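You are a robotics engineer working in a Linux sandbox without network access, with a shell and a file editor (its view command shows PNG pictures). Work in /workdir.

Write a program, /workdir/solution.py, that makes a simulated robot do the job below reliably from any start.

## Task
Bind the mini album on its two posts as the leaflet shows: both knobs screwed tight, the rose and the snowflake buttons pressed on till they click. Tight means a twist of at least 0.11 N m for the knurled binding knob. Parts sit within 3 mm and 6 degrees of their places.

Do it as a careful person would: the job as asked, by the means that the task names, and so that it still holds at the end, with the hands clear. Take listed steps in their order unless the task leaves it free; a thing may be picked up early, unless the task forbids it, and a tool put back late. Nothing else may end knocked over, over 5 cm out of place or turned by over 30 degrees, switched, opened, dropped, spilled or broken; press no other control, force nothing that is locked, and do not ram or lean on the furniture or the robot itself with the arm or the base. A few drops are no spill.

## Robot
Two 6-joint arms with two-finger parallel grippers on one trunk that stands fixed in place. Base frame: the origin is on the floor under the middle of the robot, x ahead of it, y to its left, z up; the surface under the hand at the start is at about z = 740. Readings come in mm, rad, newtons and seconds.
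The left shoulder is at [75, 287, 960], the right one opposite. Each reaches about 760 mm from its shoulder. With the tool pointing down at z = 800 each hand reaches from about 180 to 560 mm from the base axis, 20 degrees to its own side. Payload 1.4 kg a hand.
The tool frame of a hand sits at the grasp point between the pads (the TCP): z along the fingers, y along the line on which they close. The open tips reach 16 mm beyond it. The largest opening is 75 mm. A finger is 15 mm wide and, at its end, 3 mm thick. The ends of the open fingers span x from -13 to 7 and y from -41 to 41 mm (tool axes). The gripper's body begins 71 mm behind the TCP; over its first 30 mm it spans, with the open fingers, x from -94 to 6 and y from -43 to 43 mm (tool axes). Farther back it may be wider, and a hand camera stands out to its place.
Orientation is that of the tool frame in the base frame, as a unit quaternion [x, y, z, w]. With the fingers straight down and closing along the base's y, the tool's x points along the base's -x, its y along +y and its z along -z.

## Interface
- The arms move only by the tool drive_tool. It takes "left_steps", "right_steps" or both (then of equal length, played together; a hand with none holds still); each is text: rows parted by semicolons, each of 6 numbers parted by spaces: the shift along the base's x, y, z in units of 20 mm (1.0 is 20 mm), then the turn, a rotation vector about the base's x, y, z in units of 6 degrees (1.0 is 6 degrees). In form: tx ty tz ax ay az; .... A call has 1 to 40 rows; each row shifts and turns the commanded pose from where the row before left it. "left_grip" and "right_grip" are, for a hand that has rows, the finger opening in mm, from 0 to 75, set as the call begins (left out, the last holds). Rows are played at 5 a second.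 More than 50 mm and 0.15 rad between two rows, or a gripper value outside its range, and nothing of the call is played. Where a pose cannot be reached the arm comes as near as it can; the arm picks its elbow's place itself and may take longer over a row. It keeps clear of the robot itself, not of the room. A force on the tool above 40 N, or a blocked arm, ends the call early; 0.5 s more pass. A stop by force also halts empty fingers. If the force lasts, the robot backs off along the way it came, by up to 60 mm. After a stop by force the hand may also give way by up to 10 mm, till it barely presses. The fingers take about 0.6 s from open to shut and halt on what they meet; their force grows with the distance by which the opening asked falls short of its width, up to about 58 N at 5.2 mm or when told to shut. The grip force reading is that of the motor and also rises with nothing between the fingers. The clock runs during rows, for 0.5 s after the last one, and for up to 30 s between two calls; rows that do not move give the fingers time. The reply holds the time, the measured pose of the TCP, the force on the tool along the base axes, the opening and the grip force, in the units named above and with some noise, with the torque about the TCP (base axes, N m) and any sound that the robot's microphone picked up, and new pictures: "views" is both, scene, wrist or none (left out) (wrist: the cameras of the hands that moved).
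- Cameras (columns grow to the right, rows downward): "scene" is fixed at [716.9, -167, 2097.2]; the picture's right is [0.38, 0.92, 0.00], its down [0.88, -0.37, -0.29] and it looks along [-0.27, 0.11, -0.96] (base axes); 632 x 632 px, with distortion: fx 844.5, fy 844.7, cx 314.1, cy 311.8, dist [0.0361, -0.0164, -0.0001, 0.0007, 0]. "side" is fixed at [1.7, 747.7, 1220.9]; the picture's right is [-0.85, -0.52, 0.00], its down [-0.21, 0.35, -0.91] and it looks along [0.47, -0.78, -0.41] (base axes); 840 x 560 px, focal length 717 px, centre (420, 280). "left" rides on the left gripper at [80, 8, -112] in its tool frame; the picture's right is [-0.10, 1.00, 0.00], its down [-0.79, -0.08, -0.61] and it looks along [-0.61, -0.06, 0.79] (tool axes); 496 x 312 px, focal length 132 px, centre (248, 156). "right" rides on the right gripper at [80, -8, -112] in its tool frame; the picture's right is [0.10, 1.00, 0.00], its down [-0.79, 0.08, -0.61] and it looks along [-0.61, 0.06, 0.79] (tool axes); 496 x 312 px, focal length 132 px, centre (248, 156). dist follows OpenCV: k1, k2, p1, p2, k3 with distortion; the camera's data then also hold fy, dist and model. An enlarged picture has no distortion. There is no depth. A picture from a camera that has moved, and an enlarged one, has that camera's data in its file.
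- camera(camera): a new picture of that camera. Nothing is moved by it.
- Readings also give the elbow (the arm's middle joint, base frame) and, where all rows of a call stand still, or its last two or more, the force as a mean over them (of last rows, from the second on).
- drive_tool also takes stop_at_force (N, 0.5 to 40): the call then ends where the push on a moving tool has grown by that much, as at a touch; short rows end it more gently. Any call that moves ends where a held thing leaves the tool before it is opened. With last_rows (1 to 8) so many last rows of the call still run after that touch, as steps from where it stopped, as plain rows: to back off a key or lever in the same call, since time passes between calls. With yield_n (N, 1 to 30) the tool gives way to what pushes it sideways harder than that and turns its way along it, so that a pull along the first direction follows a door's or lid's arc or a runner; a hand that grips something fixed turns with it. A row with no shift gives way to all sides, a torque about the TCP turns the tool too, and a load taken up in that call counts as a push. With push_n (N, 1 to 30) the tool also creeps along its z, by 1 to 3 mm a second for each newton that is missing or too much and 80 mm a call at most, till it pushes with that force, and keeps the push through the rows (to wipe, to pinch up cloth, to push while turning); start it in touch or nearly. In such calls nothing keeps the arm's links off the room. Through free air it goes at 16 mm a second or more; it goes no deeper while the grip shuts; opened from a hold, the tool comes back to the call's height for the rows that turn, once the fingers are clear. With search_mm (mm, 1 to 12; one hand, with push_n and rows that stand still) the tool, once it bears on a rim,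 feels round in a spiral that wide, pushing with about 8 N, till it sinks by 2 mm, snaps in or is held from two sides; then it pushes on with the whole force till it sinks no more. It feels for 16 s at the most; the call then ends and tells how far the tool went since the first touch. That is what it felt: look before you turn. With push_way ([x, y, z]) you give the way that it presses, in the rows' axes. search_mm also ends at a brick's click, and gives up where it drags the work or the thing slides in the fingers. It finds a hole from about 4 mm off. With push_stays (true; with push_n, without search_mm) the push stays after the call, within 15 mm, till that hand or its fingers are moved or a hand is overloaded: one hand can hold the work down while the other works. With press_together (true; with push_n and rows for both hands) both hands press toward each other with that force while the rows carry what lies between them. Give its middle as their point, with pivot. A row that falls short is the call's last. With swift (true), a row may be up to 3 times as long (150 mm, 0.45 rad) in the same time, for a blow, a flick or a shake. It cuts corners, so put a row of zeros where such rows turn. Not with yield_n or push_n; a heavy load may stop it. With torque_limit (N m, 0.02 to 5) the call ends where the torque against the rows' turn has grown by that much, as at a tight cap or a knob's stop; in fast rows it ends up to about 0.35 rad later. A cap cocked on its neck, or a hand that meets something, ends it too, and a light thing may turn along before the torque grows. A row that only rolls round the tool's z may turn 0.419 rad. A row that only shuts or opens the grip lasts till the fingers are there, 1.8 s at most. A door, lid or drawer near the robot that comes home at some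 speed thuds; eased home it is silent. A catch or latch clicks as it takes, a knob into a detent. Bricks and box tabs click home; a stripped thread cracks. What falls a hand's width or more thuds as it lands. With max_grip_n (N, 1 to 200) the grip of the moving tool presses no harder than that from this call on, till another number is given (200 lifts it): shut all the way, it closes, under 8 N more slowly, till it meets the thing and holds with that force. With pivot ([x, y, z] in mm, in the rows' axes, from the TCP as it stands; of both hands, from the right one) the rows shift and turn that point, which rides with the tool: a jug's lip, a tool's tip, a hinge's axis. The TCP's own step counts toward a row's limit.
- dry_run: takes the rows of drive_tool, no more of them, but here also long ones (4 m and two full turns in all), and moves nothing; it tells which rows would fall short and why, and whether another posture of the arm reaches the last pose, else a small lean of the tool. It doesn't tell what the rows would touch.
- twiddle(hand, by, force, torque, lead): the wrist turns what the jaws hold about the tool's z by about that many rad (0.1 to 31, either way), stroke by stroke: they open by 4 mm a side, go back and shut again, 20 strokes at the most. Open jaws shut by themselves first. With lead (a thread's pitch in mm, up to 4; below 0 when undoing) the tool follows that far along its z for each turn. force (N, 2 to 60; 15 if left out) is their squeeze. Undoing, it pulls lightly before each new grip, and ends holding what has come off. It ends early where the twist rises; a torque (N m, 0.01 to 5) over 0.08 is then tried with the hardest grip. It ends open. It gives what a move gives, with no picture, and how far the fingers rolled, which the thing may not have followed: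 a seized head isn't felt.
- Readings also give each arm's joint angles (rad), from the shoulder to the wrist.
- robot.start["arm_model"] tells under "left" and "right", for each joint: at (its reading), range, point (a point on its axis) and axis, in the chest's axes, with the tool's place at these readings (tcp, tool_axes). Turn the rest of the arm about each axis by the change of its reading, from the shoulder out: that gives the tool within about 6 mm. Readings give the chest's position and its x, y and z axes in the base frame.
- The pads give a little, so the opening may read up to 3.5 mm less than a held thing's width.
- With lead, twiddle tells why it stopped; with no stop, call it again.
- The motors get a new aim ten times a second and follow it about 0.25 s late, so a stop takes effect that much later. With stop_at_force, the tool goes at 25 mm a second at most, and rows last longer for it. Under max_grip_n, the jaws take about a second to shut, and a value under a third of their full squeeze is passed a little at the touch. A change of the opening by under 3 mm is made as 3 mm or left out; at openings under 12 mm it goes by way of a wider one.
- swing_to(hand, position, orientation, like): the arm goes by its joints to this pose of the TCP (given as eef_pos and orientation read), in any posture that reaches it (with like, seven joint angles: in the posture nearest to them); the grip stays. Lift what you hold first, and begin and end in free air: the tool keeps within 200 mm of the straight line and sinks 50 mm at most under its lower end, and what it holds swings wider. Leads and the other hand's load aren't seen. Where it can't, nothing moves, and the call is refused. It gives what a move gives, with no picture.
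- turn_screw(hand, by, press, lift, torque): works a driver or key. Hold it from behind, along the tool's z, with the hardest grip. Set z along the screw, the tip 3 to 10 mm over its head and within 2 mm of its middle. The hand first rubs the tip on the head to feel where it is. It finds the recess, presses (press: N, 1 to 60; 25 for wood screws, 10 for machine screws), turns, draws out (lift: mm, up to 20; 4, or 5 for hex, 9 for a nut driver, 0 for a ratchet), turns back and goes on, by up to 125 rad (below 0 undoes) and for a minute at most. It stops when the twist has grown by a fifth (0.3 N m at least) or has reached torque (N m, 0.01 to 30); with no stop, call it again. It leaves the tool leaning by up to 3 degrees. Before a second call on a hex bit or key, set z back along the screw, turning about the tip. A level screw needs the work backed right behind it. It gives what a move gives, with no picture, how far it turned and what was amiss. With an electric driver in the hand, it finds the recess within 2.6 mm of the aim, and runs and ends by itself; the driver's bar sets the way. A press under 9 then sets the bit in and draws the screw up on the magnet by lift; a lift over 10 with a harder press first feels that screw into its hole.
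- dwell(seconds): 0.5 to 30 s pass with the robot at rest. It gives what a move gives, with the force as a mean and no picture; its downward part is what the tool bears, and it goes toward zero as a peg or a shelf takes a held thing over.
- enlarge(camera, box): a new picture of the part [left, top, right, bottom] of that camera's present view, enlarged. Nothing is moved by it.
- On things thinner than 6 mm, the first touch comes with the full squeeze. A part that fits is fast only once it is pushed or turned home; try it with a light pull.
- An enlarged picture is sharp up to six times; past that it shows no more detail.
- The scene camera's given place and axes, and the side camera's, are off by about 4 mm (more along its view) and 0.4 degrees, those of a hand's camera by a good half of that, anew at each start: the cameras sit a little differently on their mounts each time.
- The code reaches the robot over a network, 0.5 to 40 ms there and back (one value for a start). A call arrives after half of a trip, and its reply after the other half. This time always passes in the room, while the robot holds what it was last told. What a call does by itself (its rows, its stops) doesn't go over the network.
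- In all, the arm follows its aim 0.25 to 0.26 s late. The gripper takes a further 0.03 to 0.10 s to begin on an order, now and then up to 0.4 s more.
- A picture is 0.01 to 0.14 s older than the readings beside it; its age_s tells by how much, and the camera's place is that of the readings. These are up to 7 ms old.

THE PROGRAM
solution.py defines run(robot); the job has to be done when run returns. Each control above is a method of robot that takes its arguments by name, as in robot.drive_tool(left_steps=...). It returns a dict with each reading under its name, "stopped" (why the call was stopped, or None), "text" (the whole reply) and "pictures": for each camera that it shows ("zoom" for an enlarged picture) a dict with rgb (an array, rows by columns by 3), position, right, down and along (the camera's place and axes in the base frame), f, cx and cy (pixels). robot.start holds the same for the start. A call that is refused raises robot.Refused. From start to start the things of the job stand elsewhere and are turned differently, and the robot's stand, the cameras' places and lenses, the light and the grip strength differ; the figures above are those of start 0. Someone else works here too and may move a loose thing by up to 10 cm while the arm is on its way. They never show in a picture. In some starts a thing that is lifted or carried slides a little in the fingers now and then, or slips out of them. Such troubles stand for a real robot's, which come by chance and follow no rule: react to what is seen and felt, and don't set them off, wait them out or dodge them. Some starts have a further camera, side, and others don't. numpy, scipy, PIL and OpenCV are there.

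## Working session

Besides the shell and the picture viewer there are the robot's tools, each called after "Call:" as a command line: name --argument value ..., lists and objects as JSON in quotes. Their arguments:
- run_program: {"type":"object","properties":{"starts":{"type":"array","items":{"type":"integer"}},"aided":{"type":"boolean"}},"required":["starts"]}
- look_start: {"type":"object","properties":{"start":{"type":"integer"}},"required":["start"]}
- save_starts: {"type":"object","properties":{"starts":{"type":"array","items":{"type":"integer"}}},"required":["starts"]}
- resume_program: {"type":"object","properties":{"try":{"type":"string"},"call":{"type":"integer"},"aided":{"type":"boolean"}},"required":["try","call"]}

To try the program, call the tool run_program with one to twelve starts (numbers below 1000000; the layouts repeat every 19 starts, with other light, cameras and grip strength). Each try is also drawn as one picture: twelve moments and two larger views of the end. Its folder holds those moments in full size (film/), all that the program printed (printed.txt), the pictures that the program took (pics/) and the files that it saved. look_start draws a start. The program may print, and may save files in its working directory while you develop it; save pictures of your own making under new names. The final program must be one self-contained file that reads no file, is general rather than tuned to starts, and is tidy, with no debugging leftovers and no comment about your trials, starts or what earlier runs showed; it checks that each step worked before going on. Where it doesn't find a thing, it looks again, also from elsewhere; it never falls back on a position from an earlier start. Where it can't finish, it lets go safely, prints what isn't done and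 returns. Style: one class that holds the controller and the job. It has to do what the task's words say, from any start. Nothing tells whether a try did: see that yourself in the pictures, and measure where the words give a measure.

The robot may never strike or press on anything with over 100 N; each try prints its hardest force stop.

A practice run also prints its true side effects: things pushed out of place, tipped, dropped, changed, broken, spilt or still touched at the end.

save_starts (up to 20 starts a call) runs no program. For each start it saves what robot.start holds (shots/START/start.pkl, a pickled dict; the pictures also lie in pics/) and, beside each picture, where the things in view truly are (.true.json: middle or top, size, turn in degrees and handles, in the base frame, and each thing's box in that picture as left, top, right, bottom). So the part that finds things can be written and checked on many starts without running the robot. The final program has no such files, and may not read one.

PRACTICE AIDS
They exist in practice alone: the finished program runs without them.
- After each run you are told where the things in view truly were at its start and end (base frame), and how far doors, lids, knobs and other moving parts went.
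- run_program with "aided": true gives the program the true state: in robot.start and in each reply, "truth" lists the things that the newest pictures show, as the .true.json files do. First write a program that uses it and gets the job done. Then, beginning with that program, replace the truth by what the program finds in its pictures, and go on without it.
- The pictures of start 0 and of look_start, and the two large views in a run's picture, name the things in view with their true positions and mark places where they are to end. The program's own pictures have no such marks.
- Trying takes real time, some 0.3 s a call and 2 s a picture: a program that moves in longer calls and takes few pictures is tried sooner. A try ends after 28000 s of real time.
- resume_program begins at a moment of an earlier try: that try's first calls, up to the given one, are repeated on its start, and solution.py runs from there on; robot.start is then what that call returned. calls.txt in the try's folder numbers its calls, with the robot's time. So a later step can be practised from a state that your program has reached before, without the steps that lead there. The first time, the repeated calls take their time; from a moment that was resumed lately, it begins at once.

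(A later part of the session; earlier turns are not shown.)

Call:
run_program --starts '[212,213,214,215,216,217,218,219,220,221,222,223]'

```text
start 212: the program ran to its end; ended at 1290 s after 616 calls; force stops 0; side effects: none; picture: runs/047_start212/film.png
truly, at the start (base frame, mm): purple album page middle [402.0, 284.0, 755.0], turned -85.0 degrees; spacer strip middle [309.0, -213.0, 754.0], turned -79.0 degrees; teal album page middle [505.0, 152.0, 755.0], turned -93.0 degrees; spacer strip middle [354.0, -204.0, 754.0], turned -82.0 degrees; white album page middle [333.0, 150.0, 755.0], turned -89.0 degrees; spacer strip middle [400.0, -196.0, 754.0], turned -80.0 degrees; red album page middle [488.0, 288.0, 755.0], turned -88.0 degrees; spacer strip middle [445.0, -188.0, 754.0], turned -78.0 degrees; green album page middle [316.0, 280.0, 755.0], turned -84.0 degrees; spacer strip middle [490.0, -179.0, 754.0], turned -81.0 degrees; album front cover middle [422.0, 151.0, 756.0], turned -92.0 degrees; knurled binding knob middle [549.0, -297.0, 747.0], turned 147.0 degrees; knurled binding knob middle [263.0, -90.0, 747.0], turned 63.0 degrees; paper rose middle [317.0, 59.0, 747.0], turned 142.0 degrees; snowflake button middle [550.0, -91.0, 744.0], turned -45.0 degrees; snowflake button middle [310.0, -81.0, 744.0], turned 43.0 degrees
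truly, at the end (base frame, mm): purple album page middle [436.0, -6.0, 758.0], turned -90.0 degrees; spacer strip middle [457.0, -6.0, 784.0], turned -90.0 degrees; teal album page middle [436.0, -6.0, 764.0], turned -90.0 degrees; spacer strip middle [457.0, -6.0, 778.0], turned -90.0 degrees; white album page middle [435.0, -6.0, 771.0], turned -90.0 degrees; spacer strip middle [456.0, -6.0, 772.0], turned -90.0 degrees; red album page middle [436.0, -6.0, 777.0], turned -90.0 degrees; spacer strip middle [456.0, -6.0, 766.0], turned -90.0 degrees; green album page middle [435.0, -5.0, 783.0], turned -90.0 degrees; spacer strip middle [457.0, -6.0, 759.0], turned -90.0 degrees; album front cover middle [439.0, -6.0, 790.0], turned -89.0 degrees; knurled binding knob middle [456.0, -41.0, 796.0], turned 129.0 degrees; knurled binding knob middle [456.0, 31.0, 796.0], turned 50.0 degrees; paper rose middle [432.0, -6.0, 796.0], turned 126.0 degrees; snowflake button middle [427.0, -43.0, 793.0], turned -18.0 degrees; snowflake button middle [426.0, 31.0, 793.0], turned 66.0 degrees

start 213: the program ran to its end; ended at 1324 s after 636 calls; force stops 0; side effects: none; picture: runs/047_start213/film.png
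truly, at the start (base frame, mm): purple album page middle [463.0, 313.0, 755.0], turned -86.0 degrees; spacer strip middle [371.0, -160.0, 754.0], turned -88.0 degrees; teal album page middle [519.0, 147.0, 755.0], turned -93.0 degrees; spacer strip middle [417.0, -159.0, 754.0], turned -91.0 degrees; white album page middle [347.0, 147.0, 755.0], turned -89.0 degrees; spacer strip middle [463.0, -158.0, 754.0], turned -89.0 degrees; red album page middle [549.0, 317.0, 755.0], turned -89.0 degrees; spacer strip middle [509.0, -158.0, 754.0], turned -87.0 degrees; green album page middle [377.0, 310.0, 755.0], turned -85.0 degrees; spacer strip middle [555.0, -157.0, 754.0], turned -90.0 degrees; album front cover middle [436.0, 147.0, 756.0], turned -92.0 degrees; knurled binding knob middle [539.0, 54.0, 747.0], turned 52.0 degrees; knurled binding knob middle [343.0, 8.0, 747.0], turned -14.0 degrees; paper rose middle [270.0, 58.0, 747.0], turned 148.0 degrees; snowflake button middle [421.0, -243.0, 744.0], turned -31.0 degrees; snowflake button middle [485.0, -283.0, 744.0], turned 119.0 degrees
truly, at the end (base frame, mm): purple album page middle [436.0, -5.0, 758.0], turned -90.0 degrees; spacer strip middle [457.0, -5.0, 784.0], turned -90.0 degrees; teal album page middle [437.0, -5.0, 764.0], turned -90.0 degrees; spacer strip middle [457.0, -5.0, 778.0], turned -90.0 degrees; white album page middle [436.0, -5.0, 771.0], turned -90.0 degrees; spacer strip middle [457.0, -5.0, 772.0], turned -90.0 degrees; red album page middle [436.0, -5.0, 777.0], turned -90.0 degrees; spacer strip middle [457.0, -5.0, 766.0], turned -90.0 degrees; green album page middle [436.0, -5.0, 783.0], turned -90.0 degrees; spacer strip middle [457.0, -5.0, 759.0], turned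 -90.0 degrees; album front cover middle [440.0, -6.0, 790.0], turned -89.0 degrees; knurled binding knob middle [457.0, -41.0, 796.0], turned -8.0 degrees; knurled binding knob middle [457.0, 31.0, 796.0], turned -47.0 degrees; paper rose middle [433.0, -6.0, 796.0], turned 127.0 degrees; snowflake button middle [427.0, -43.0, 793.0], turned -4.0 degrees; snowflake button middle [426.0, 31.0, 793.0], turned 143.0 degrees

start 214: the program ran to its end; ended at 1404 s after 671 calls; force stops 0; side effects: none; picture: runs/047_start214/film.png
truly, at the start (base frame, mm): purple album page middle [421.0, 304.0, 755.0], turned -93.0 degrees; spacer strip middle [386.0, -193.0, 754.0], turned -101.0 degrees; teal album page middle [522.0, 152.0, 755.0], turned -95.0 degrees; spacer strip middle [431.0, -202.0, 754.0], turned -104.0 degrees; white album page middle [350.0, 158.0, 755.0], turned -91.0 degrees; spacer strip middle [476.0, -212.0, 754.0], turned -102.0 degrees; red album page middle [507.0, 297.0, 755.0], turned -96.0 degrees; spacer strip middle [521.0, -222.0, 754.0], turned -100.0 degrees; green album page middle [336.0, 312.0, 755.0], turned -92.0 degrees; spacer strip middle [566.0, -232.0, 754.0], turned -103.0 degrees; album front cover middle [439.0, 155.0, 756.0], turned -94.0 degrees; knurled binding knob middle [549.0, 60.0, 747.0], turned -22.0 degrees; knurled binding knob middle [490.0, -112.0, 747.0], turned -59.0 degrees; paper rose middle [256.0, 21.0, 747.0], turned 32.0 degrees; snowflake button middle [574.0, -93.0, 744.0], turned -79.0 degrees; snowflake button middle [299.0, -113.0, 744.0], turned -14.0 degrees
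truly, at the end (base frame, mm): purple album page middle [436.0, -5.0, 758.0], turned -90.0 degrees; spacer strip middle [456.0, -5.0, 784.0], turned -90.0 degrees; teal album page middle [436.0, -5.0, 764.0], turned -90.0 degrees; spacer strip middle [456.0, -5.0, 778.0], turned -90.0 degrees; white album page middle [436.0, -5.0, 771.0], turned -90.0 degrees; spacer strip middle [456.0, -5.0, 772.0], turned -90.0 degrees; red album page middle [436.0, -5.0, 777.0], turned -90.0 degrees; spacer strip middle [456.0, -5.0, 766.0], turned -90.0 degrees; green album page middle [436.0, -5.0, 783.0], turned -90.0 degrees; spacer strip middle [456.0, -5.0, 759.0], turned -90.0 degrees; album front cover middle [439.0, -5.0, 790.0], turned -90.0 degrees; knurled binding knob middle [457.0, -41.0, 796.0], turned -96.0 degrees; knurled binding knob middle [457.0, 31.0, 796.0], turned -90.0 degrees; paper rose middle [432.0, -5.0, 796.0], turned -7.0 degrees; snowflake button middle [426.0, -42.0, 793.0], turned -58.0 degrees; snowflake button middle [426.0, 32.0, 793.0], turned 10.0 degrees

start 215: the program ran to its end; ended at 1436 s after 704 calls; force stops 0; side effects: none; picture: runs/047_start215/film.png
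truly, at the start (base frame, mm): purple album page middle [394.0, 191.0, 755.0], turned -90.0 degrees; spacer strip middle [365.0, -275.0, 754.0], turned -89.0 degrees; teal album page middle [485.0, 47.0, 755.0], turned -98.0 degrees; spacer strip middle [411.0, -275.0, 754.0], turned -92.0 degrees; white album page middle [314.0, 62.0, 755.0], turned -94.0 degrees; spacer strip middle [457.0, -275.0, 754.0], turned -90.0 degrees; red album page middle [480.0, 189.0, 755.0], turned -93.0 degrees; spacer strip middle [503.0, -275.0, 754.0], turned -88.0 degrees; green album page middle [308.0, 194.0, 755.0], turned -89.0 degrees; spacer strip middle [549.0, -275.0, 754.0], turned -91.0 degrees; album front cover middle [403.0, 54.0, 756.0], turned -97.0 degrees; knurled binding knob middle [572.0, -362.0, 747.0], turned 71.0 degrees; knurled binding knob middle [517.0, -174.0, 747.0], turned 95.0 degrees; paper rose middle [267.0, -302.0, 747.0], turned 18.0 degrees; snowflake button middle [244.0, -221.0, 744.0], turned -42.0 degrees; snowflake button middle [513.0, -376.0, 744.0], turned -93.0 degrees
truly, at the end (base frame, mm): purple album page middle [437.0, -106.0, 758.0], turned -91.0 degrees; spacer strip middle [457.0, -105.0, 784.0], turned -90.0 degrees; teal album page middle [436.0, -106.0, 764.0], turned -90.0 degrees; spacer strip middle [457.0, -105.0, 778.0], turned -90.0 degrees; white album page middle [437.0, -105.0, 771.0], turned -90.0 degrees; spacer strip middle [457.0, -105.0, 772.0], turned -90.0 degrees; red album page middle [437.0, -106.0, 777.0], turned -90.0 degrees; spacer strip middle [457.0, -106.0, 766.0], turned -90.0 degrees; green album page middle [437.0, -105.0, 783.0], turned -90.0 degrees; spacer strip middle [457.0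, -106.0, 759.0], turned -90.0 degrees; album front cover middle [440.0, -106.0, 790.0], turned -90.0 degrees; knurled binding knob middle [457.0, -142.0, 796.0], turned 63.0 degrees; knurled binding knob middle [457.0, -70.0, 796.0], turned 71.0 degrees; paper rose middle [433.0, -106.0, 796.0], turned 104.0 degrees; snowflake button middle [427.0, -143.0, 793.0], turned -85.0 degrees; snowflake button middle [427.0, -69.0, 793.0], turned -50.0 degrees

start 216: the program ran to its end; ended at 2150 s after 1104 calls; force stops 0; side effects: none; picture: runs/047_start216/film.png
truly, at the start (base frame, mm): purple album page middle [515.0, 284.0, 755.0], turned -90.0 degrees; spacer strip middle [468.0, -201.0, 754.0], turned -84.0 degrees; teal album page middle [621.0, 144.0, 755.0], turned -97.0 degrees; spacer strip middle [514.0, -196.0, 754.0], turned -87.0 degrees; white album page middle [450.0, 156.0, 755.0], turned -93.0 degrees; spacer strip middle [559.0, -192.0, 754.0], turned -85.0 degrees; red album page middle [601.0, 281.0, 755.0], turned -93.0 degrees; spacer strip middle [605.0, -188.0, 754.0], turned -83.0 degrees; green album page middle [429.0, 288.0, 755.0], turned -89.0 degrees; spacer strip middle [651.0, -183.0, 754.0], turned -86.0 degrees; album front cover middle [539.0, 150.0, 756.0], turned -96.0 degrees; knurled binding knob middle [458.0, -75.0, 747.0], turned -177.0 degrees; knurled binding knob middle [342.0, -112.0, 747.0], turned -44.0 degrees; paper rose middle [348.0, 13.0, 747.0], turned -111.0 degrees; snowflake button middle [400.0, 50.0, 744.0], turned 124.0 degrees; snowflake button middle [394.0, -240.0, 744.0], turned 173.0 degrees
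truly, at the end (base frame, mm): purple album page middle [536.0, -6.0, 758.0], turned -90.0 degrees; spacer strip middle [556.0, -6.0, 784.0], turned -90.0 degrees; teal album page middle [536.0, -6.0, 764.0], turned -90.0 degrees; spacer strip middle [556.0, -6.0, 778.0], turned -90.0 degrees; white album page middle [536.0, -6.0, 771.0], turned -90.0 degrees; spacer strip middle [556.0, -6.0, 772.0], turned -90.0 degrees; red album page middle [535.0, -6.0, 777.0], turned -90.0 degrees; spacer strip middle [556.0, -6.0, 766.0], turned -90.0 degrees; green album page middle [535.0, -6.0, 783.0], turned -90.0 degrees; spacer strip middle [556.0, -6.0, 759.0], turned -90.0 degrees; album front cover middle [539.0, -6.0, 790.0], turned -90.0 degrees; knurled binding knob middle [556.0, 30.0, 796.0], turned 175.0 degrees; knurled binding knob middle [556.0, -42.0, 796.0], turned -92.0 degrees; paper rose middle [532.0, -6.0, 796.0], turned -127.0 degrees; snowflake button middle [526.0, 31.0, 793.0], turned 132.0 degrees; snowflake button middle [526.0, -43.0, 793.0], turned -167.0 degrees

start 217: the program ran to its end; ended at 1535 s after 774 calls; force stops 0; side effects: none; picture: runs/047_start217/film.png
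truly, at the start (base frame, mm): purple album page middle [427.0, 346.0, 755.0], turned -91.0 degrees; spacer strip middle [289.0, -100.0, 754.0], turned -95.0 degrees; teal album page middle [483.0, 199.0, 755.0], turned -93.0 degrees; spacer strip middle [335.0, -105.0, 754.0], turned -98.0 degrees; white album page middle [311.0, 200.0, 755.0], turned -89.0 degrees; spacer strip middle [381.0, -109.0, 754.0], turned -96.0 degrees; red album page middle [513.0, 342.0, 755.0], turned -94.0 degrees; spacer strip middle [427.0, -114.0, 754.0], turned -94.0 degrees; green album page middle [341.0, 350.0, 755.0], turned -90.0 degrees; spacer strip middle [472.0, -119.0, 754.0], turned -97.0 degrees; album front cover middle [400.0, 199.0, 756.0], turned -92.0 degrees; knurled binding knob middle [566.0, -229.0, 747.0], turned -152.0 degrees; knurled binding knob middle [674.0, -171.0, 747.0], turned -158.0 degrees; paper rose middle [326.0, 4.0, 747.0], turned -54.0 degrees; snowflake button middle [328.0, -233.0, 744.0], turned -159.0 degrees; snowflake button middle [244.0, -224.0, 744.0], turned 105.0 degrees
truly, at the end (base frame, mm): purple album page middle [436.0, 45.0, 758.0], turned -90.0 degrees; spacer strip middle [457.0, 44.0, 784.0], turned -90.0 degrees; teal album page middle [437.0, 45.0, 764.0], turned -90.0 degrees; spacer strip middle [457.0, 45.0, 778.0], turned -90.0 degrees; white album page middle [436.0, 45.0, 771.0], turned -90.0 degrees; spacer strip middle [457.0, 45.0, 772.0], turned -90.0 degrees; red album page middle [436.0, 45.0, 777.0], turned -90.0 degrees; spacer strip middle [457.0, 45.0, 766.0], turned -90.0 degrees; green album page middle [436.0, 44.0, 783.0], turned -90.0 degrees; spacer strip middle [457.0, 45.0, 759.0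], turned -90.0 degrees; album front cover middle [440.0, 44.0, 790.0], turned -90.0 degrees; knurled binding knob middle [457.0, 81.0, 796.0], turned -150.0 degrees; knurled binding knob middle [457.0, 9.0, 796.0], turned -153.0 degrees; paper rose middle [433.0, 44.0, 796.0], turned -40.0 degrees; snowflake button middle [427.0, 7.0, 793.0], turned -131.0 degrees; snowflake button middle [426.0, 81.0, 793.0], turned 162.0 degrees

start 218: the program ran to its end; ended at 1351 s after 640 calls; force stops 0; side effects: none; picture: runs/047_start218/film.png
truly, at the start (base frame, mm): purple album page middle [392.0, 336.0, 755.0], turned -86.0 degrees; spacer strip middle [354.0, -105.0, 754.0], turned -92.0 degrees; teal album page middle [520.0, 198.0, 755.0], turned -94.0 degrees; spacer strip middle [400.0, -108.0, 754.0], turned -95.0 degrees; white album page middle [348.0, 201.0, 755.0], turned -90.0 degrees; spacer strip middle [446.0, -110.0, 754.0], turned -93.0 degrees; red album page middle [478.0, 339.0, 755.0], turned -89.0 degrees; spacer strip middle [492.0, -113.0, 754.0], turned -91.0 degrees; green album page middle [306.0, 334.0, 755.0], turned -85.0 degrees; spacer strip middle [538.0, -116.0, 754.0], turned -94.0 degrees; album front cover middle [438.0, 200.0, 756.0], turned -93.0 degrees; knurled binding knob middle [257.0, -202.0, 747.0], turned 94.0 degrees; knurled binding knob middle [232.0, -110.0, 747.0], turned -58.0 degrees; paper rose middle [281.0, -28.0, 747.0], turned -133.0 degrees; snowflake button middle [532.0, -232.0, 744.0], turned 169.0 degrees; snowflake button middle [335.0, -236.0, 744.0], turned 60.0 degrees
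truly, at the end (base frame, mm): purple album page middle [436.0, 44.0, 758.0], turned -90.0 degrees; spacer strip middle [456.0, 45.0, 784.0], turned -90.0 degrees; teal album page middle [436.0, 44.0, 764.0], turned -90.0 degrees; spacer strip middle [457.0, 44.0, 778.0], turned -90.0 degrees; white album page middle [436.0, 44.0, 771.0], turned -90.0 degrees; spacer strip middle [456.0, 44.0, 772.0], turned -90.0 degrees; red album page middle [435.0, 44.0, 777.0], turned -90.0 degrees; spacer strip middle [457.0, 44.0, 766.0], turned -90.0 degrees; green album page middle [435.0, 44.0, 783.0], turned -90.0 degrees; spacer strip middle [456.0, 44.0, 759.0], turned -90.0 degrees; album front cover middle [439.0, 45.0, 790.0], turned -90.0 degrees; knurled binding knob middle [456.0, 80.0, 796.0], turned 60.0 degrees; knurled binding knob middle [456.0, 8.0, 796.0], turned -56.0 degrees; paper rose middle [432.0, 45.0, 796.0], turned -142.0 degrees; snowflake button middle [426.0, 8.0, 793.0], turned -171.0 degrees; snowflake button middle [427.0, 82.0, 793.0], turned 79.0 degrees

start 219: the program ran to its end; ended at 1327 s after 627 calls; force stops 0; side effects: none; picture: runs/047_start219/film.png
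truly, at the start (base frame, mm): purple album page middle [500.0, 212.0, 755.0], turned -95.0 degrees; spacer strip middle [293.0, -296.0, 754.0], turned -81.0 degrees; teal album page middle [516.0, 48.0, 755.0], turned -93.0 degrees; spacer strip middle [339.0, -290.0, 754.0], turned -84.0 degrees; white album page middle [344.0, 46.0, 755.0], turned -89.0 degrees; spacer strip middle [385.0, -283.0, 754.0], turned -82.0 degrees; red album page middle [585.0, 201.0, 755.0], turned -98.0 degrees; spacer strip middle [430.0, -277.0, 754.0], turned -80.0 degrees; green album page middle [415.0, 223.0, 755.0], turned -94.0 degrees; spacer strip middle [476.0, -270.0, 754.0], turned -83.0 degrees; album front cover middle [434.0, 47.0, 756.0], turned -92.0 degrees; knurled binding knob middle [401.0, -413.0, 747.0], turned -155.0 degrees; knurled binding knob middle [554.0, -295.0, 747.0], turned 103.0 degrees; paper rose middle [274.0, -86.0, 747.0], turned -66.0 degrees; snowflake button middle [536.0, -237.0, 744.0], turned -83.0 degrees; snowflake button middle [331.0, -117.0, 744.0], turned -87.0 degrees
truly, at the end (base frame, mm): purple album page middle [436.0, -106.0, 758.0], turned -90.0 degrees; spacer strip middle [457.0, -105.0, 784.0], turned -90.0 degrees; teal album page middle [436.0, -105.0, 764.0], turned -90.0 degrees; spacer strip middle [457.0, -105.0, 778.0], turned -90.0 degrees; white album page middle [436.0, -106.0, 771.0], turned -90.0 degrees; spacer strip middle [456.0, -105.0, 772.0], turned -90.0 degrees; red album page middle [436.0, -105.0, 777.0], turned -90.0 degrees; spacer strip middle [457.0, -106.0, 766.0], turned -90.0 degrees; green album page middle [436.0, -105.0, 783.0], turned -90.0 degrees; spacer strip middle [456.0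, -105.0, 759.0], turned -90.0 degrees; album front cover middle [440.0, -106.0, 790.0], turned -90.0 degrees; knurled binding knob middle [457.0, -141.0, 796.0], turned -124.0 degrees; knurled binding knob middle [456.0, -69.0, 796.0], turned 96.0 degrees; paper rose middle [433.0, -106.0, 796.0], turned -98.0 degrees; snowflake button middle [426.0, -69.0, 793.0], turned -58.0 degrees; snowflake button middle [427.0, -143.0, 793.0], turned -98.0 degrees

start 220: the program ran to its end; ended at 1492 s after 760 calls; force stops 0; side effects: none; picture: runs/047_start220/film.png
truly, at the start (base frame, mm): purple album page middle [422.0, 237.0, 755.0], turned -90.0 degrees; spacer strip middle [397.0, -206.0, 754.0], turned -99.0 degrees; teal album page middle [550.0, 94.0, 755.0], turned -97.0 degrees; spacer strip middle [442.0, -214.0, 754.0], turned -102.0 degrees; white album page middle [378.0, 107.0, 755.0], turned -93.0 degrees; spacer strip middle [488.0, -223.0, 754.0], turned -100.0 degrees; red album page middle [508.0, 234.0, 755.0], turned -93.0 degrees; spacer strip middle [533.0, -231.0, 754.0], turned -98.0 degrees; green album page middle [336.0, 240.0, 755.0], turned -89.0 degrees; spacer strip middle [578.0, -239.0, 754.0], turned -101.0 degrees; album front cover middle [467.0, 100.0, 756.0], turned -96.0 degrees; knurled binding knob middle [403.0, -327.0, 747.0], turned 64.0 degrees; knurled binding knob middle [319.0, -272.0, 747.0], turned 147.0 degrees; paper rose middle [315.0, -352.0, 747.0], turned 8.0 degrees; snowflake button middle [606.0, -356.0, 744.0], turned 14.0 degrees; snowflake button middle [367.0, -52.0, 744.0], turned 0.0 degrees
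truly, at the end (base frame, mm): purple album page middle [486.0, -55.0, 758.0], turned -90.0 degrees; spacer strip middle [507.0, -55.0, 784.0], turned -90.0 degrees; teal album page middle [486.0, -55.0, 764.0], turned -90.0 degrees; spacer strip middle [507.0, -55.0, 778.0], turned -90.0 degrees; white album page middle [486.0, -55.0, 771.0], turned -90.0 degrees; spacer strip middle [507.0, -55.0, 772.0], turned -90.0 degrees; red album page middle [486.0, -55.0, 777.0], turned -90.0 degrees; spacer strip middle [507.0, -55.0, 766.0], turned -90.0 degrees; green album page middle [486.0, -56.0, 783.0], turned -90.0 degrees; spacer strip middle [507.0, -55.0, 759.0], turned -90.0 degrees; album front cover middle [490.0, -55.0, 790.0], turned -90.0 degrees; knurled binding knob middle [506.0, -19.0, 796.0], turned 68.0 degrees; knurled binding knob middle [506.0, -91.0, 796.0], turned 119.0 degrees; paper rose middle [483.0, -55.0, 796.0], turned 66.0 degrees; snowflake button middle [477.0, -92.0, 793.0], turned 46.0 degrees; snowflake button middle [477.0, -18.0, 793.0], turned -5.0 degrees

start 221: the program ran to its end; ended at 1334 s after 642 calls; force stops 0; side effects: none; picture: runs/047_start221/film.png
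truly, at the start (base frame, mm): purple album page middle [382.0, 297.0, 755.0], turned -88.0 degrees; spacer strip middle [358.0, -182.0, 754.0], turned -95.0 degrees; teal album page middle [470.0, 167.0, 755.0], turned -87.0 degrees; spacer strip middle [404.0, -186.0, 754.0], turned -98.0 degrees; white album page middle [299.0, 148.0, 755.0], turned -83.0 degrees; spacer strip middle [450.0, -191.0, 754.0], turned -96.0 degrees; red album page middle [468.0, 298.0, 755.0], turned -91.0 degrees; spacer strip middle [495.0, -195.0, 754.0], turned -94.0 degrees; green album page middle [296.0, 297.0, 755.0], turned -87.0 degrees; spacer strip middle [541.0, -200.0, 754.0], turned -97.0 degrees; album front cover middle [388.0, 158.0, 756.0], turned -86.0 degrees; knurled binding knob middle [303.0, -312.0, 747.0], turned 104.0 degrees; knurled binding knob middle [532.0, -309.0, 747.0], turned 146.0 degrees; paper rose middle [260.0, -158.0, 747.0], turned 143.0 degrees; snowflake button middle [232.0, -255.0, 744.0], turned 172.0 degrees; snowflake button middle [370.0, -96.0, 744.0], turned 69.0 degrees
truly, at the end (base frame, mm): purple album page middle [437.0, -5.0, 758.0], turned -90.0 degrees; spacer strip middle [456.0, -5.0, 784.0], turned -90.0 degrees; teal album page middle [437.0, -5.0, 764.0], turned -90.0 degrees; spacer strip middle [457.0, -5.0, 778.0], turned -90.0 degrees; white album page middle [436.0, -5.0, 771.0], turned -90.0 degrees; spacer strip middle [456.0, -5.0, 772.0], turned -90.0 degrees; red album page middle [436.0, -5.0, 777.0], turned -90.0 degrees; spacer strip middle [457.0, -5.0, 766.0], turned -90.0 degrees; green album page middle [436.0, -5.0, 783.0], turned -90.0 degrees; spacer strip middle [457.0, -5.0, 759.0],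 turned -90.0 degrees; album front cover middle [439.0, -5.0, 790.0], turned -90.0 degrees; knurled binding knob middle [457.0, -41.0, 796.0], turned 69.0 degrees; knurled binding knob middle [457.0, 31.0, 796.0], turned 154.0 degrees; paper rose middle [432.0, -5.0, 796.0], turned 170.0 degrees; snowflake button middle [427.0, -42.0, 793.0], turned -142.0 degrees; snowflake button middle [426.0, 32.0, 793.0], turned 63.0 degrees

start 222: the program ran to its end; ended at 1559 s after 787 calls; force stops 0; side effects: none; picture: runs/047_start222/film.png
truly, at the start (base frame, mm): purple album page middle [454.0, 347.0, 755.0], turned -85.0 degrees; spacer strip middle [415.0, -125.0, 754.0], turned -89.0 degrees; teal album page middle [564.0, 221.0, 755.0], turned -88.0 degrees; spacer strip middle [461.0, -125.0, 754.0], turned -92.0 degrees; white album page middle [393.0, 206.0, 755.0], turned -84.0 degrees; spacer strip middle [507.0, -125.0, 754.0], turned -90.0 degrees; red album page middle [540.0, 353.0, 755.0], turned -88.0 degrees; spacer strip middle [553.0, -125.0, 754.0], turned -88.0 degrees; green album page middle [368.0, 342.0, 755.0], turned -84.0 degrees; spacer strip middle [599.0, -125.0, 754.0], turned -91.0 degrees; album front cover middle [482.0, 214.0, 756.0], turned -87.0 degrees; knurled binding knob middle [379.0, 4.0, 747.0], turned -52.0 degrees; knurled binding knob middle [458.0, -241.0, 747.0], turned -46.0 degrees; paper rose middle [578.0, 1.0, 747.0], turned 176.0 degrees; snowflake button middle [311.0, -195.0, 744.0], turned 122.0 degrees; snowflake button middle [352.0, -133.0, 744.0], turned -171.0 degrees
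truly, at the end (base frame, mm): purple album page middle [486.0, 44.0, 758.0], turned -90.0 degrees; spacer strip middle [506.0, 44.0, 784.0], turned -90.0 degrees; teal album page middle [486.0, 44.0, 764.0], turned -90.0 degrees; spacer strip middle [507.0, 44.0, 778.0], turned -90.0 degrees; white album page middle [486.0, 44.0, 771.0], turned -90.0 degrees; spacer strip middle [506.0, 44.0, 772.0], turned -90.0 degrees; red album page middle [486.0, 44.0, 777.0], turned -90.0 degrees; spacer strip middle [506.0, 44.0, 766.0], turned -90.0 degrees; green album page middle [485.0, 44.0, 783.0], turned -90.0 degrees; spacer strip middle [507.0, 44.0, 759.0], turned -90.0 degrees; album front cover middle [489.0, 44.0, 790.0], turned -90.0 degrees; knurled binding knob middle [507.0, 80.0, 796.0], turned -77.0 degrees; knurled binding knob middle [506.0, 8.0, 796.0], turned -68.0 degrees; paper rose middle [482.0, 44.0, 796.0], turned -176.0 degrees; snowflake button middle [477.0, 7.0, 793.0], turned 174.0 degrees; snowflake button middle [476.0, 81.0, 793.0], turned -142.0 degrees

start 223: the program ran to its end; ended at 1408 s after 680 calls; force stops 0; side effects: none; picture: runs/047_start223/film.png
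truly, at the start (base frame, mm): purple album page middle [561.0, 190.0, 755.0], turned -83.0 degrees; spacer strip middle [365.0, -275.0, 754.0], turned -89.0 degrees; teal album page middle [519.0, 47.0, 755.0], turned -93.0 degrees; spacer strip middle [411.0, -275.0, 754.0], turned -92.0 degrees; white album page middle [347.0, 47.0, 755.0], turned -89.0 degrees; spacer strip middle [457.0, -275.0, 754.0], turned -90.0 degrees; red album page middle [646.0, 198.0, 755.0], turned -86.0 degrees; spacer strip middle [503.0, -275.0, 754.0], turned -88.0 degrees; green album page middle [475.0, 182.0, 755.0], turned -82.0 degrees; spacer strip middle [549.0, -275.0, 754.0], turned -91.0 degrees; album front cover middle [436.0, 47.0, 756.0], turned -92.0 degrees; knurled binding knob middle [563.0, -137.0, 747.0], turned -156.0 degrees; knurled binding knob middle [516.0, -157.0, 747.0], turned 22.0 degrees; paper rose middle [329.0, -390.0, 747.0], turned 115.0 degrees; snowflake button middle [539.0, -369.0, 744.0], turned 114.0 degrees; snowflake button middle [336.0, -192.0, 744.0], turned 76.0 degrees
truly, at the end (base frame, mm): purple album page middle [436.0, -105.0, 758.0], turned -90.0 degrees; spacer strip middle [456.0, -105.0, 784.0], turned -90.0 degrees; teal album page middle [436.0, -105.0, 764.0], turned -90.0 degrees; spacer strip middle [456.0, -105.0, 778.0], turned -90.0 degrees; white album page middle [436.0, -105.0, 771.0], turned -90.0 degrees; spacer strip middle [456.0, -105.0, 772.0], turned -90.0 degrees; red album page middle [436.0, -105.0, 777.0], turned -90.0 degrees; spacer strip middle [456.0, -105.0, 766.0], turned -90.0 degrees; green album page middle [436.0, -105.0, 783.0], turned -90.0 degrees; spacer strip middle [456.0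, -104.0, 759.0], turned -90.0 degrees; album front cover middle [439.0, -104.0, 790.0], turned -90.0 degrees; knurled binding knob middle [456.0, -141.0, 796.0], turned 162.0 degrees; knurled binding knob middle [457.0, -69.0, 796.0], turned 2.0 degrees; paper rose middle [432.0, -104.0, 796.0], turned 156.0 degrees; snowflake button middle [426.0, -141.0, 793.0], turned 144.0 degrees; snowflake button middle [426.0, -67.0, 793.0], turned 86.0 degrees
```

```bash
cd /workdir; for s in $(seq 212 223); do d=runs/047_start$s; echo "== $s printed: $(wc -c < $d/printed.txt)"; cat $d/printed.txt | head -5; done; ls runs/047_start216; head -c 1500 runs/047_start216/calls.txt; echo; tail -n 30 runs/047_start216/calls.txt | cut -c1-260
```

```text
== 212 printed: 0
== 213 printed: 0
== 214 printed: 0
== 215 printed: 0
== 216 printed: 0
== 217 printed: 0
== 218 printed: 0
== 219 printed: 0
== 220 printed: 0
== 221 printed: 0
== 222 printed: 0
== 223 printed: 0
calls.txt
film
film.png
pics
printed.txt
solution.py
1 4.1 s drive_tool
2 8.0 s drive_tool
3 8.3 s enlarge
4 8.5 s enlarge
5 8.6 s enlarge
6 8.7 s enlarge
7 8.8 s enlarge
8 9.0 s enlarge
9 20.7 s drive_tool
10 20.8 s enlarge
11 21.2 s enlarge
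12 24.8 s drive_tool
13 24.9 s enlarge
14 28.8 s drive_tool
15 28.8 s enlarge
16 32.5 s drive_tool
17 32.5 s enlarge
18 35.4 s drive_tool
19 35.5 s enlarge
20 39.4 s drive_tool
21 46.7 s drive_tool
22 46.8 s enlarge
23 47.1 s enlarge
24 50.6 s drive_tool
25 50.7 s enlarge
26 54.3 s drive_tool
27 54.3 s enlarge
28 57.6 s drive_tool
29 57.7 s enlarge
30 60.4 s drive_tool
31 60.5 s enlarge
32 64.2 s drive_tool
33 70.7 s drive_tool
34 77.1 s drive_tool
35 77.4 s enlarge
36 77.5 s enlarge
37 77.6 s enlarge
38 77.7 s enlarge
39 77.8 s enlarge
40 77.9 s enlarge
41 114.6 s drive_tool
42 114.7 s enlarge
43 117.0 s drive_tool
44 117.0 s enlarge
45 118.8 s drive_tool
46 120.4 s drive_tool
47 122.5 s drive_tool
48 124.2 s drive_tool
49 126.2 s drive_tool
50 126.3 s enlarge
51 131.0 s drive_tool
52 131.1 s enlarge
53 133.4 s drive_tool
54 133.4 s enlarge
55 136.0 s drive_tool
56 138.1 s drive_tool
57 140.3 s drive_tool
58 141.7 s drive_tool
59 143.5 s drive_tool
60 145.3 s drive_tool
61 147.5 s drive_tool
62 148.5 s drive_tool
63 149.6 s drive_tool
64 151.6 s drive_tool
65 154.2 s drive_tool
66 155.8 s drive_tool
67 158.0 s drive_tool
68 160.2 s drive_tool
69 162.4 s drive_tool
70 166.8 s drive_tool
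71 175.3 s drive_tool
72 175.4 s enlarge
73 177.4 s drive_tool
74 177.4 s enlarge
75 179.2 s drive_tool

1075 2098.7 s enlarge
1076 2098.9 s enlarge
1077 2101.2 s drive_tool
1078 2103.4 s drive_tool
1079 2105.6 s drive_tool
1080 2107.8 s drive_tool
1081 2109.9 s drive_tool
1082 2112.1 s drive_tool
1083 2114.3 s drive_tool
1084 2115.6 s drive_tool
1085 2117.2 s drive_tool
1086 2117.3 s enlarge
1087 2117.4 s enlarge
1088 2119.8 s drive_tool
1089 2122.0 s drive_tool
1090 2124.2 s drive_tool
1091 2126.3 s drive_tool
1092 2128.5 s drive_tool
1093 2130.7 s drive_tool
1094 2132.8 s drive_tool
1095 2135.0 s drive_tool
1096 2137.2 s drive_tool
1097 2138.6 s drive_tool
1098 2140.1 s drive_tool
1099 2141.7 s drive_tool
1100 2142.8 s drive_tool
1101 2143.8 s drive_tool
1102 2144.9 s drive_tool
1103 2146.9 s drive_tool
1104 2150.2 s drive_tool
```

View /workdir/runs/047_start216/film.png

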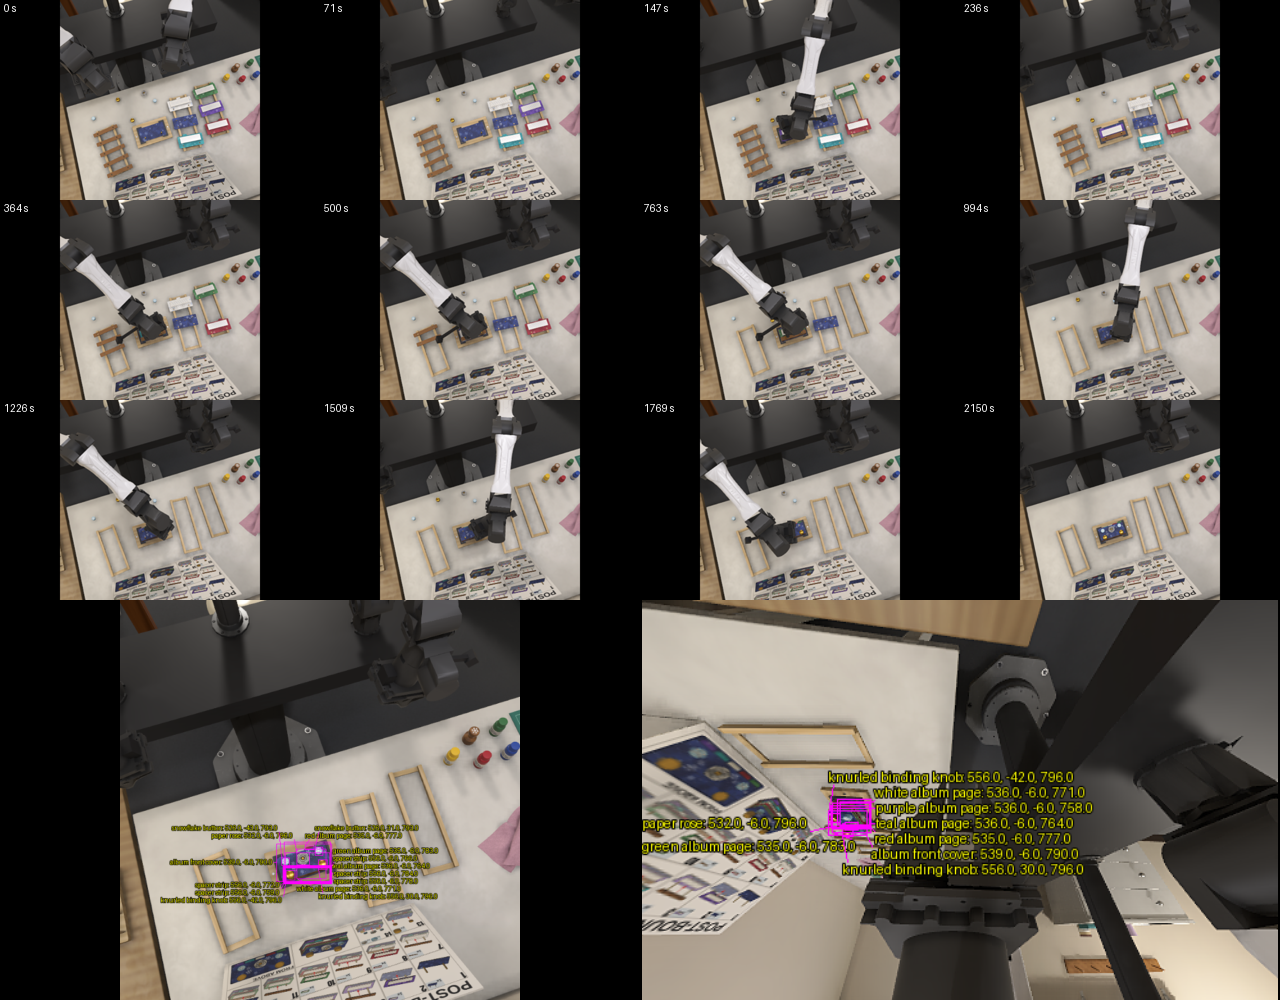

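```bash
cd /workdir && ls runs/047_start216/film; ls runs/047_start216/pics | wc -l; grep -v -E "drive_tool|enlarge" runs/047_start216/calls.txt | tr '\n' ';' | cut -c1-2500; echo; for s in $(seq 212 223); do echo -n "$s: "; awk '{print $4}' runs/047_start$s/calls.txt | sort | uniq -c | tr '\n' ' '; echo; done
```

```text
00_0s.png
01_71s.png
02_147s.png
03_236s.png
04_364s.png
05_500s.png
06_763s.png
07_994s.png
08_1226s.png
09_1509s.png
10_1769s.png
11_2150s.png
444

212:     492 drive_tool     124 enlarge 
213:     510 drive_tool     126 enlarge 
214:     526 drive_tool       1 dwell     144 enlarge 
215:     567 drive_tool     137 enlarge 
216:     886 drive_tool     218 enlarge 
217:     598 drive_tool       1 dwell     175 enlarge 
218:     504 drive_tool       1 dwell     135 enlarge 
219:     493 drive_tool       2 dwell     132 enlarge 
220:     595 drive_tool       1 dwell     164 enlarge 
221:     513 drive_tool     129 enlarge 
222:     607 drive_tool       1 dwell     179 enlarge 
223:     540 drive_tool       1 dwell     139 enlarge 
```

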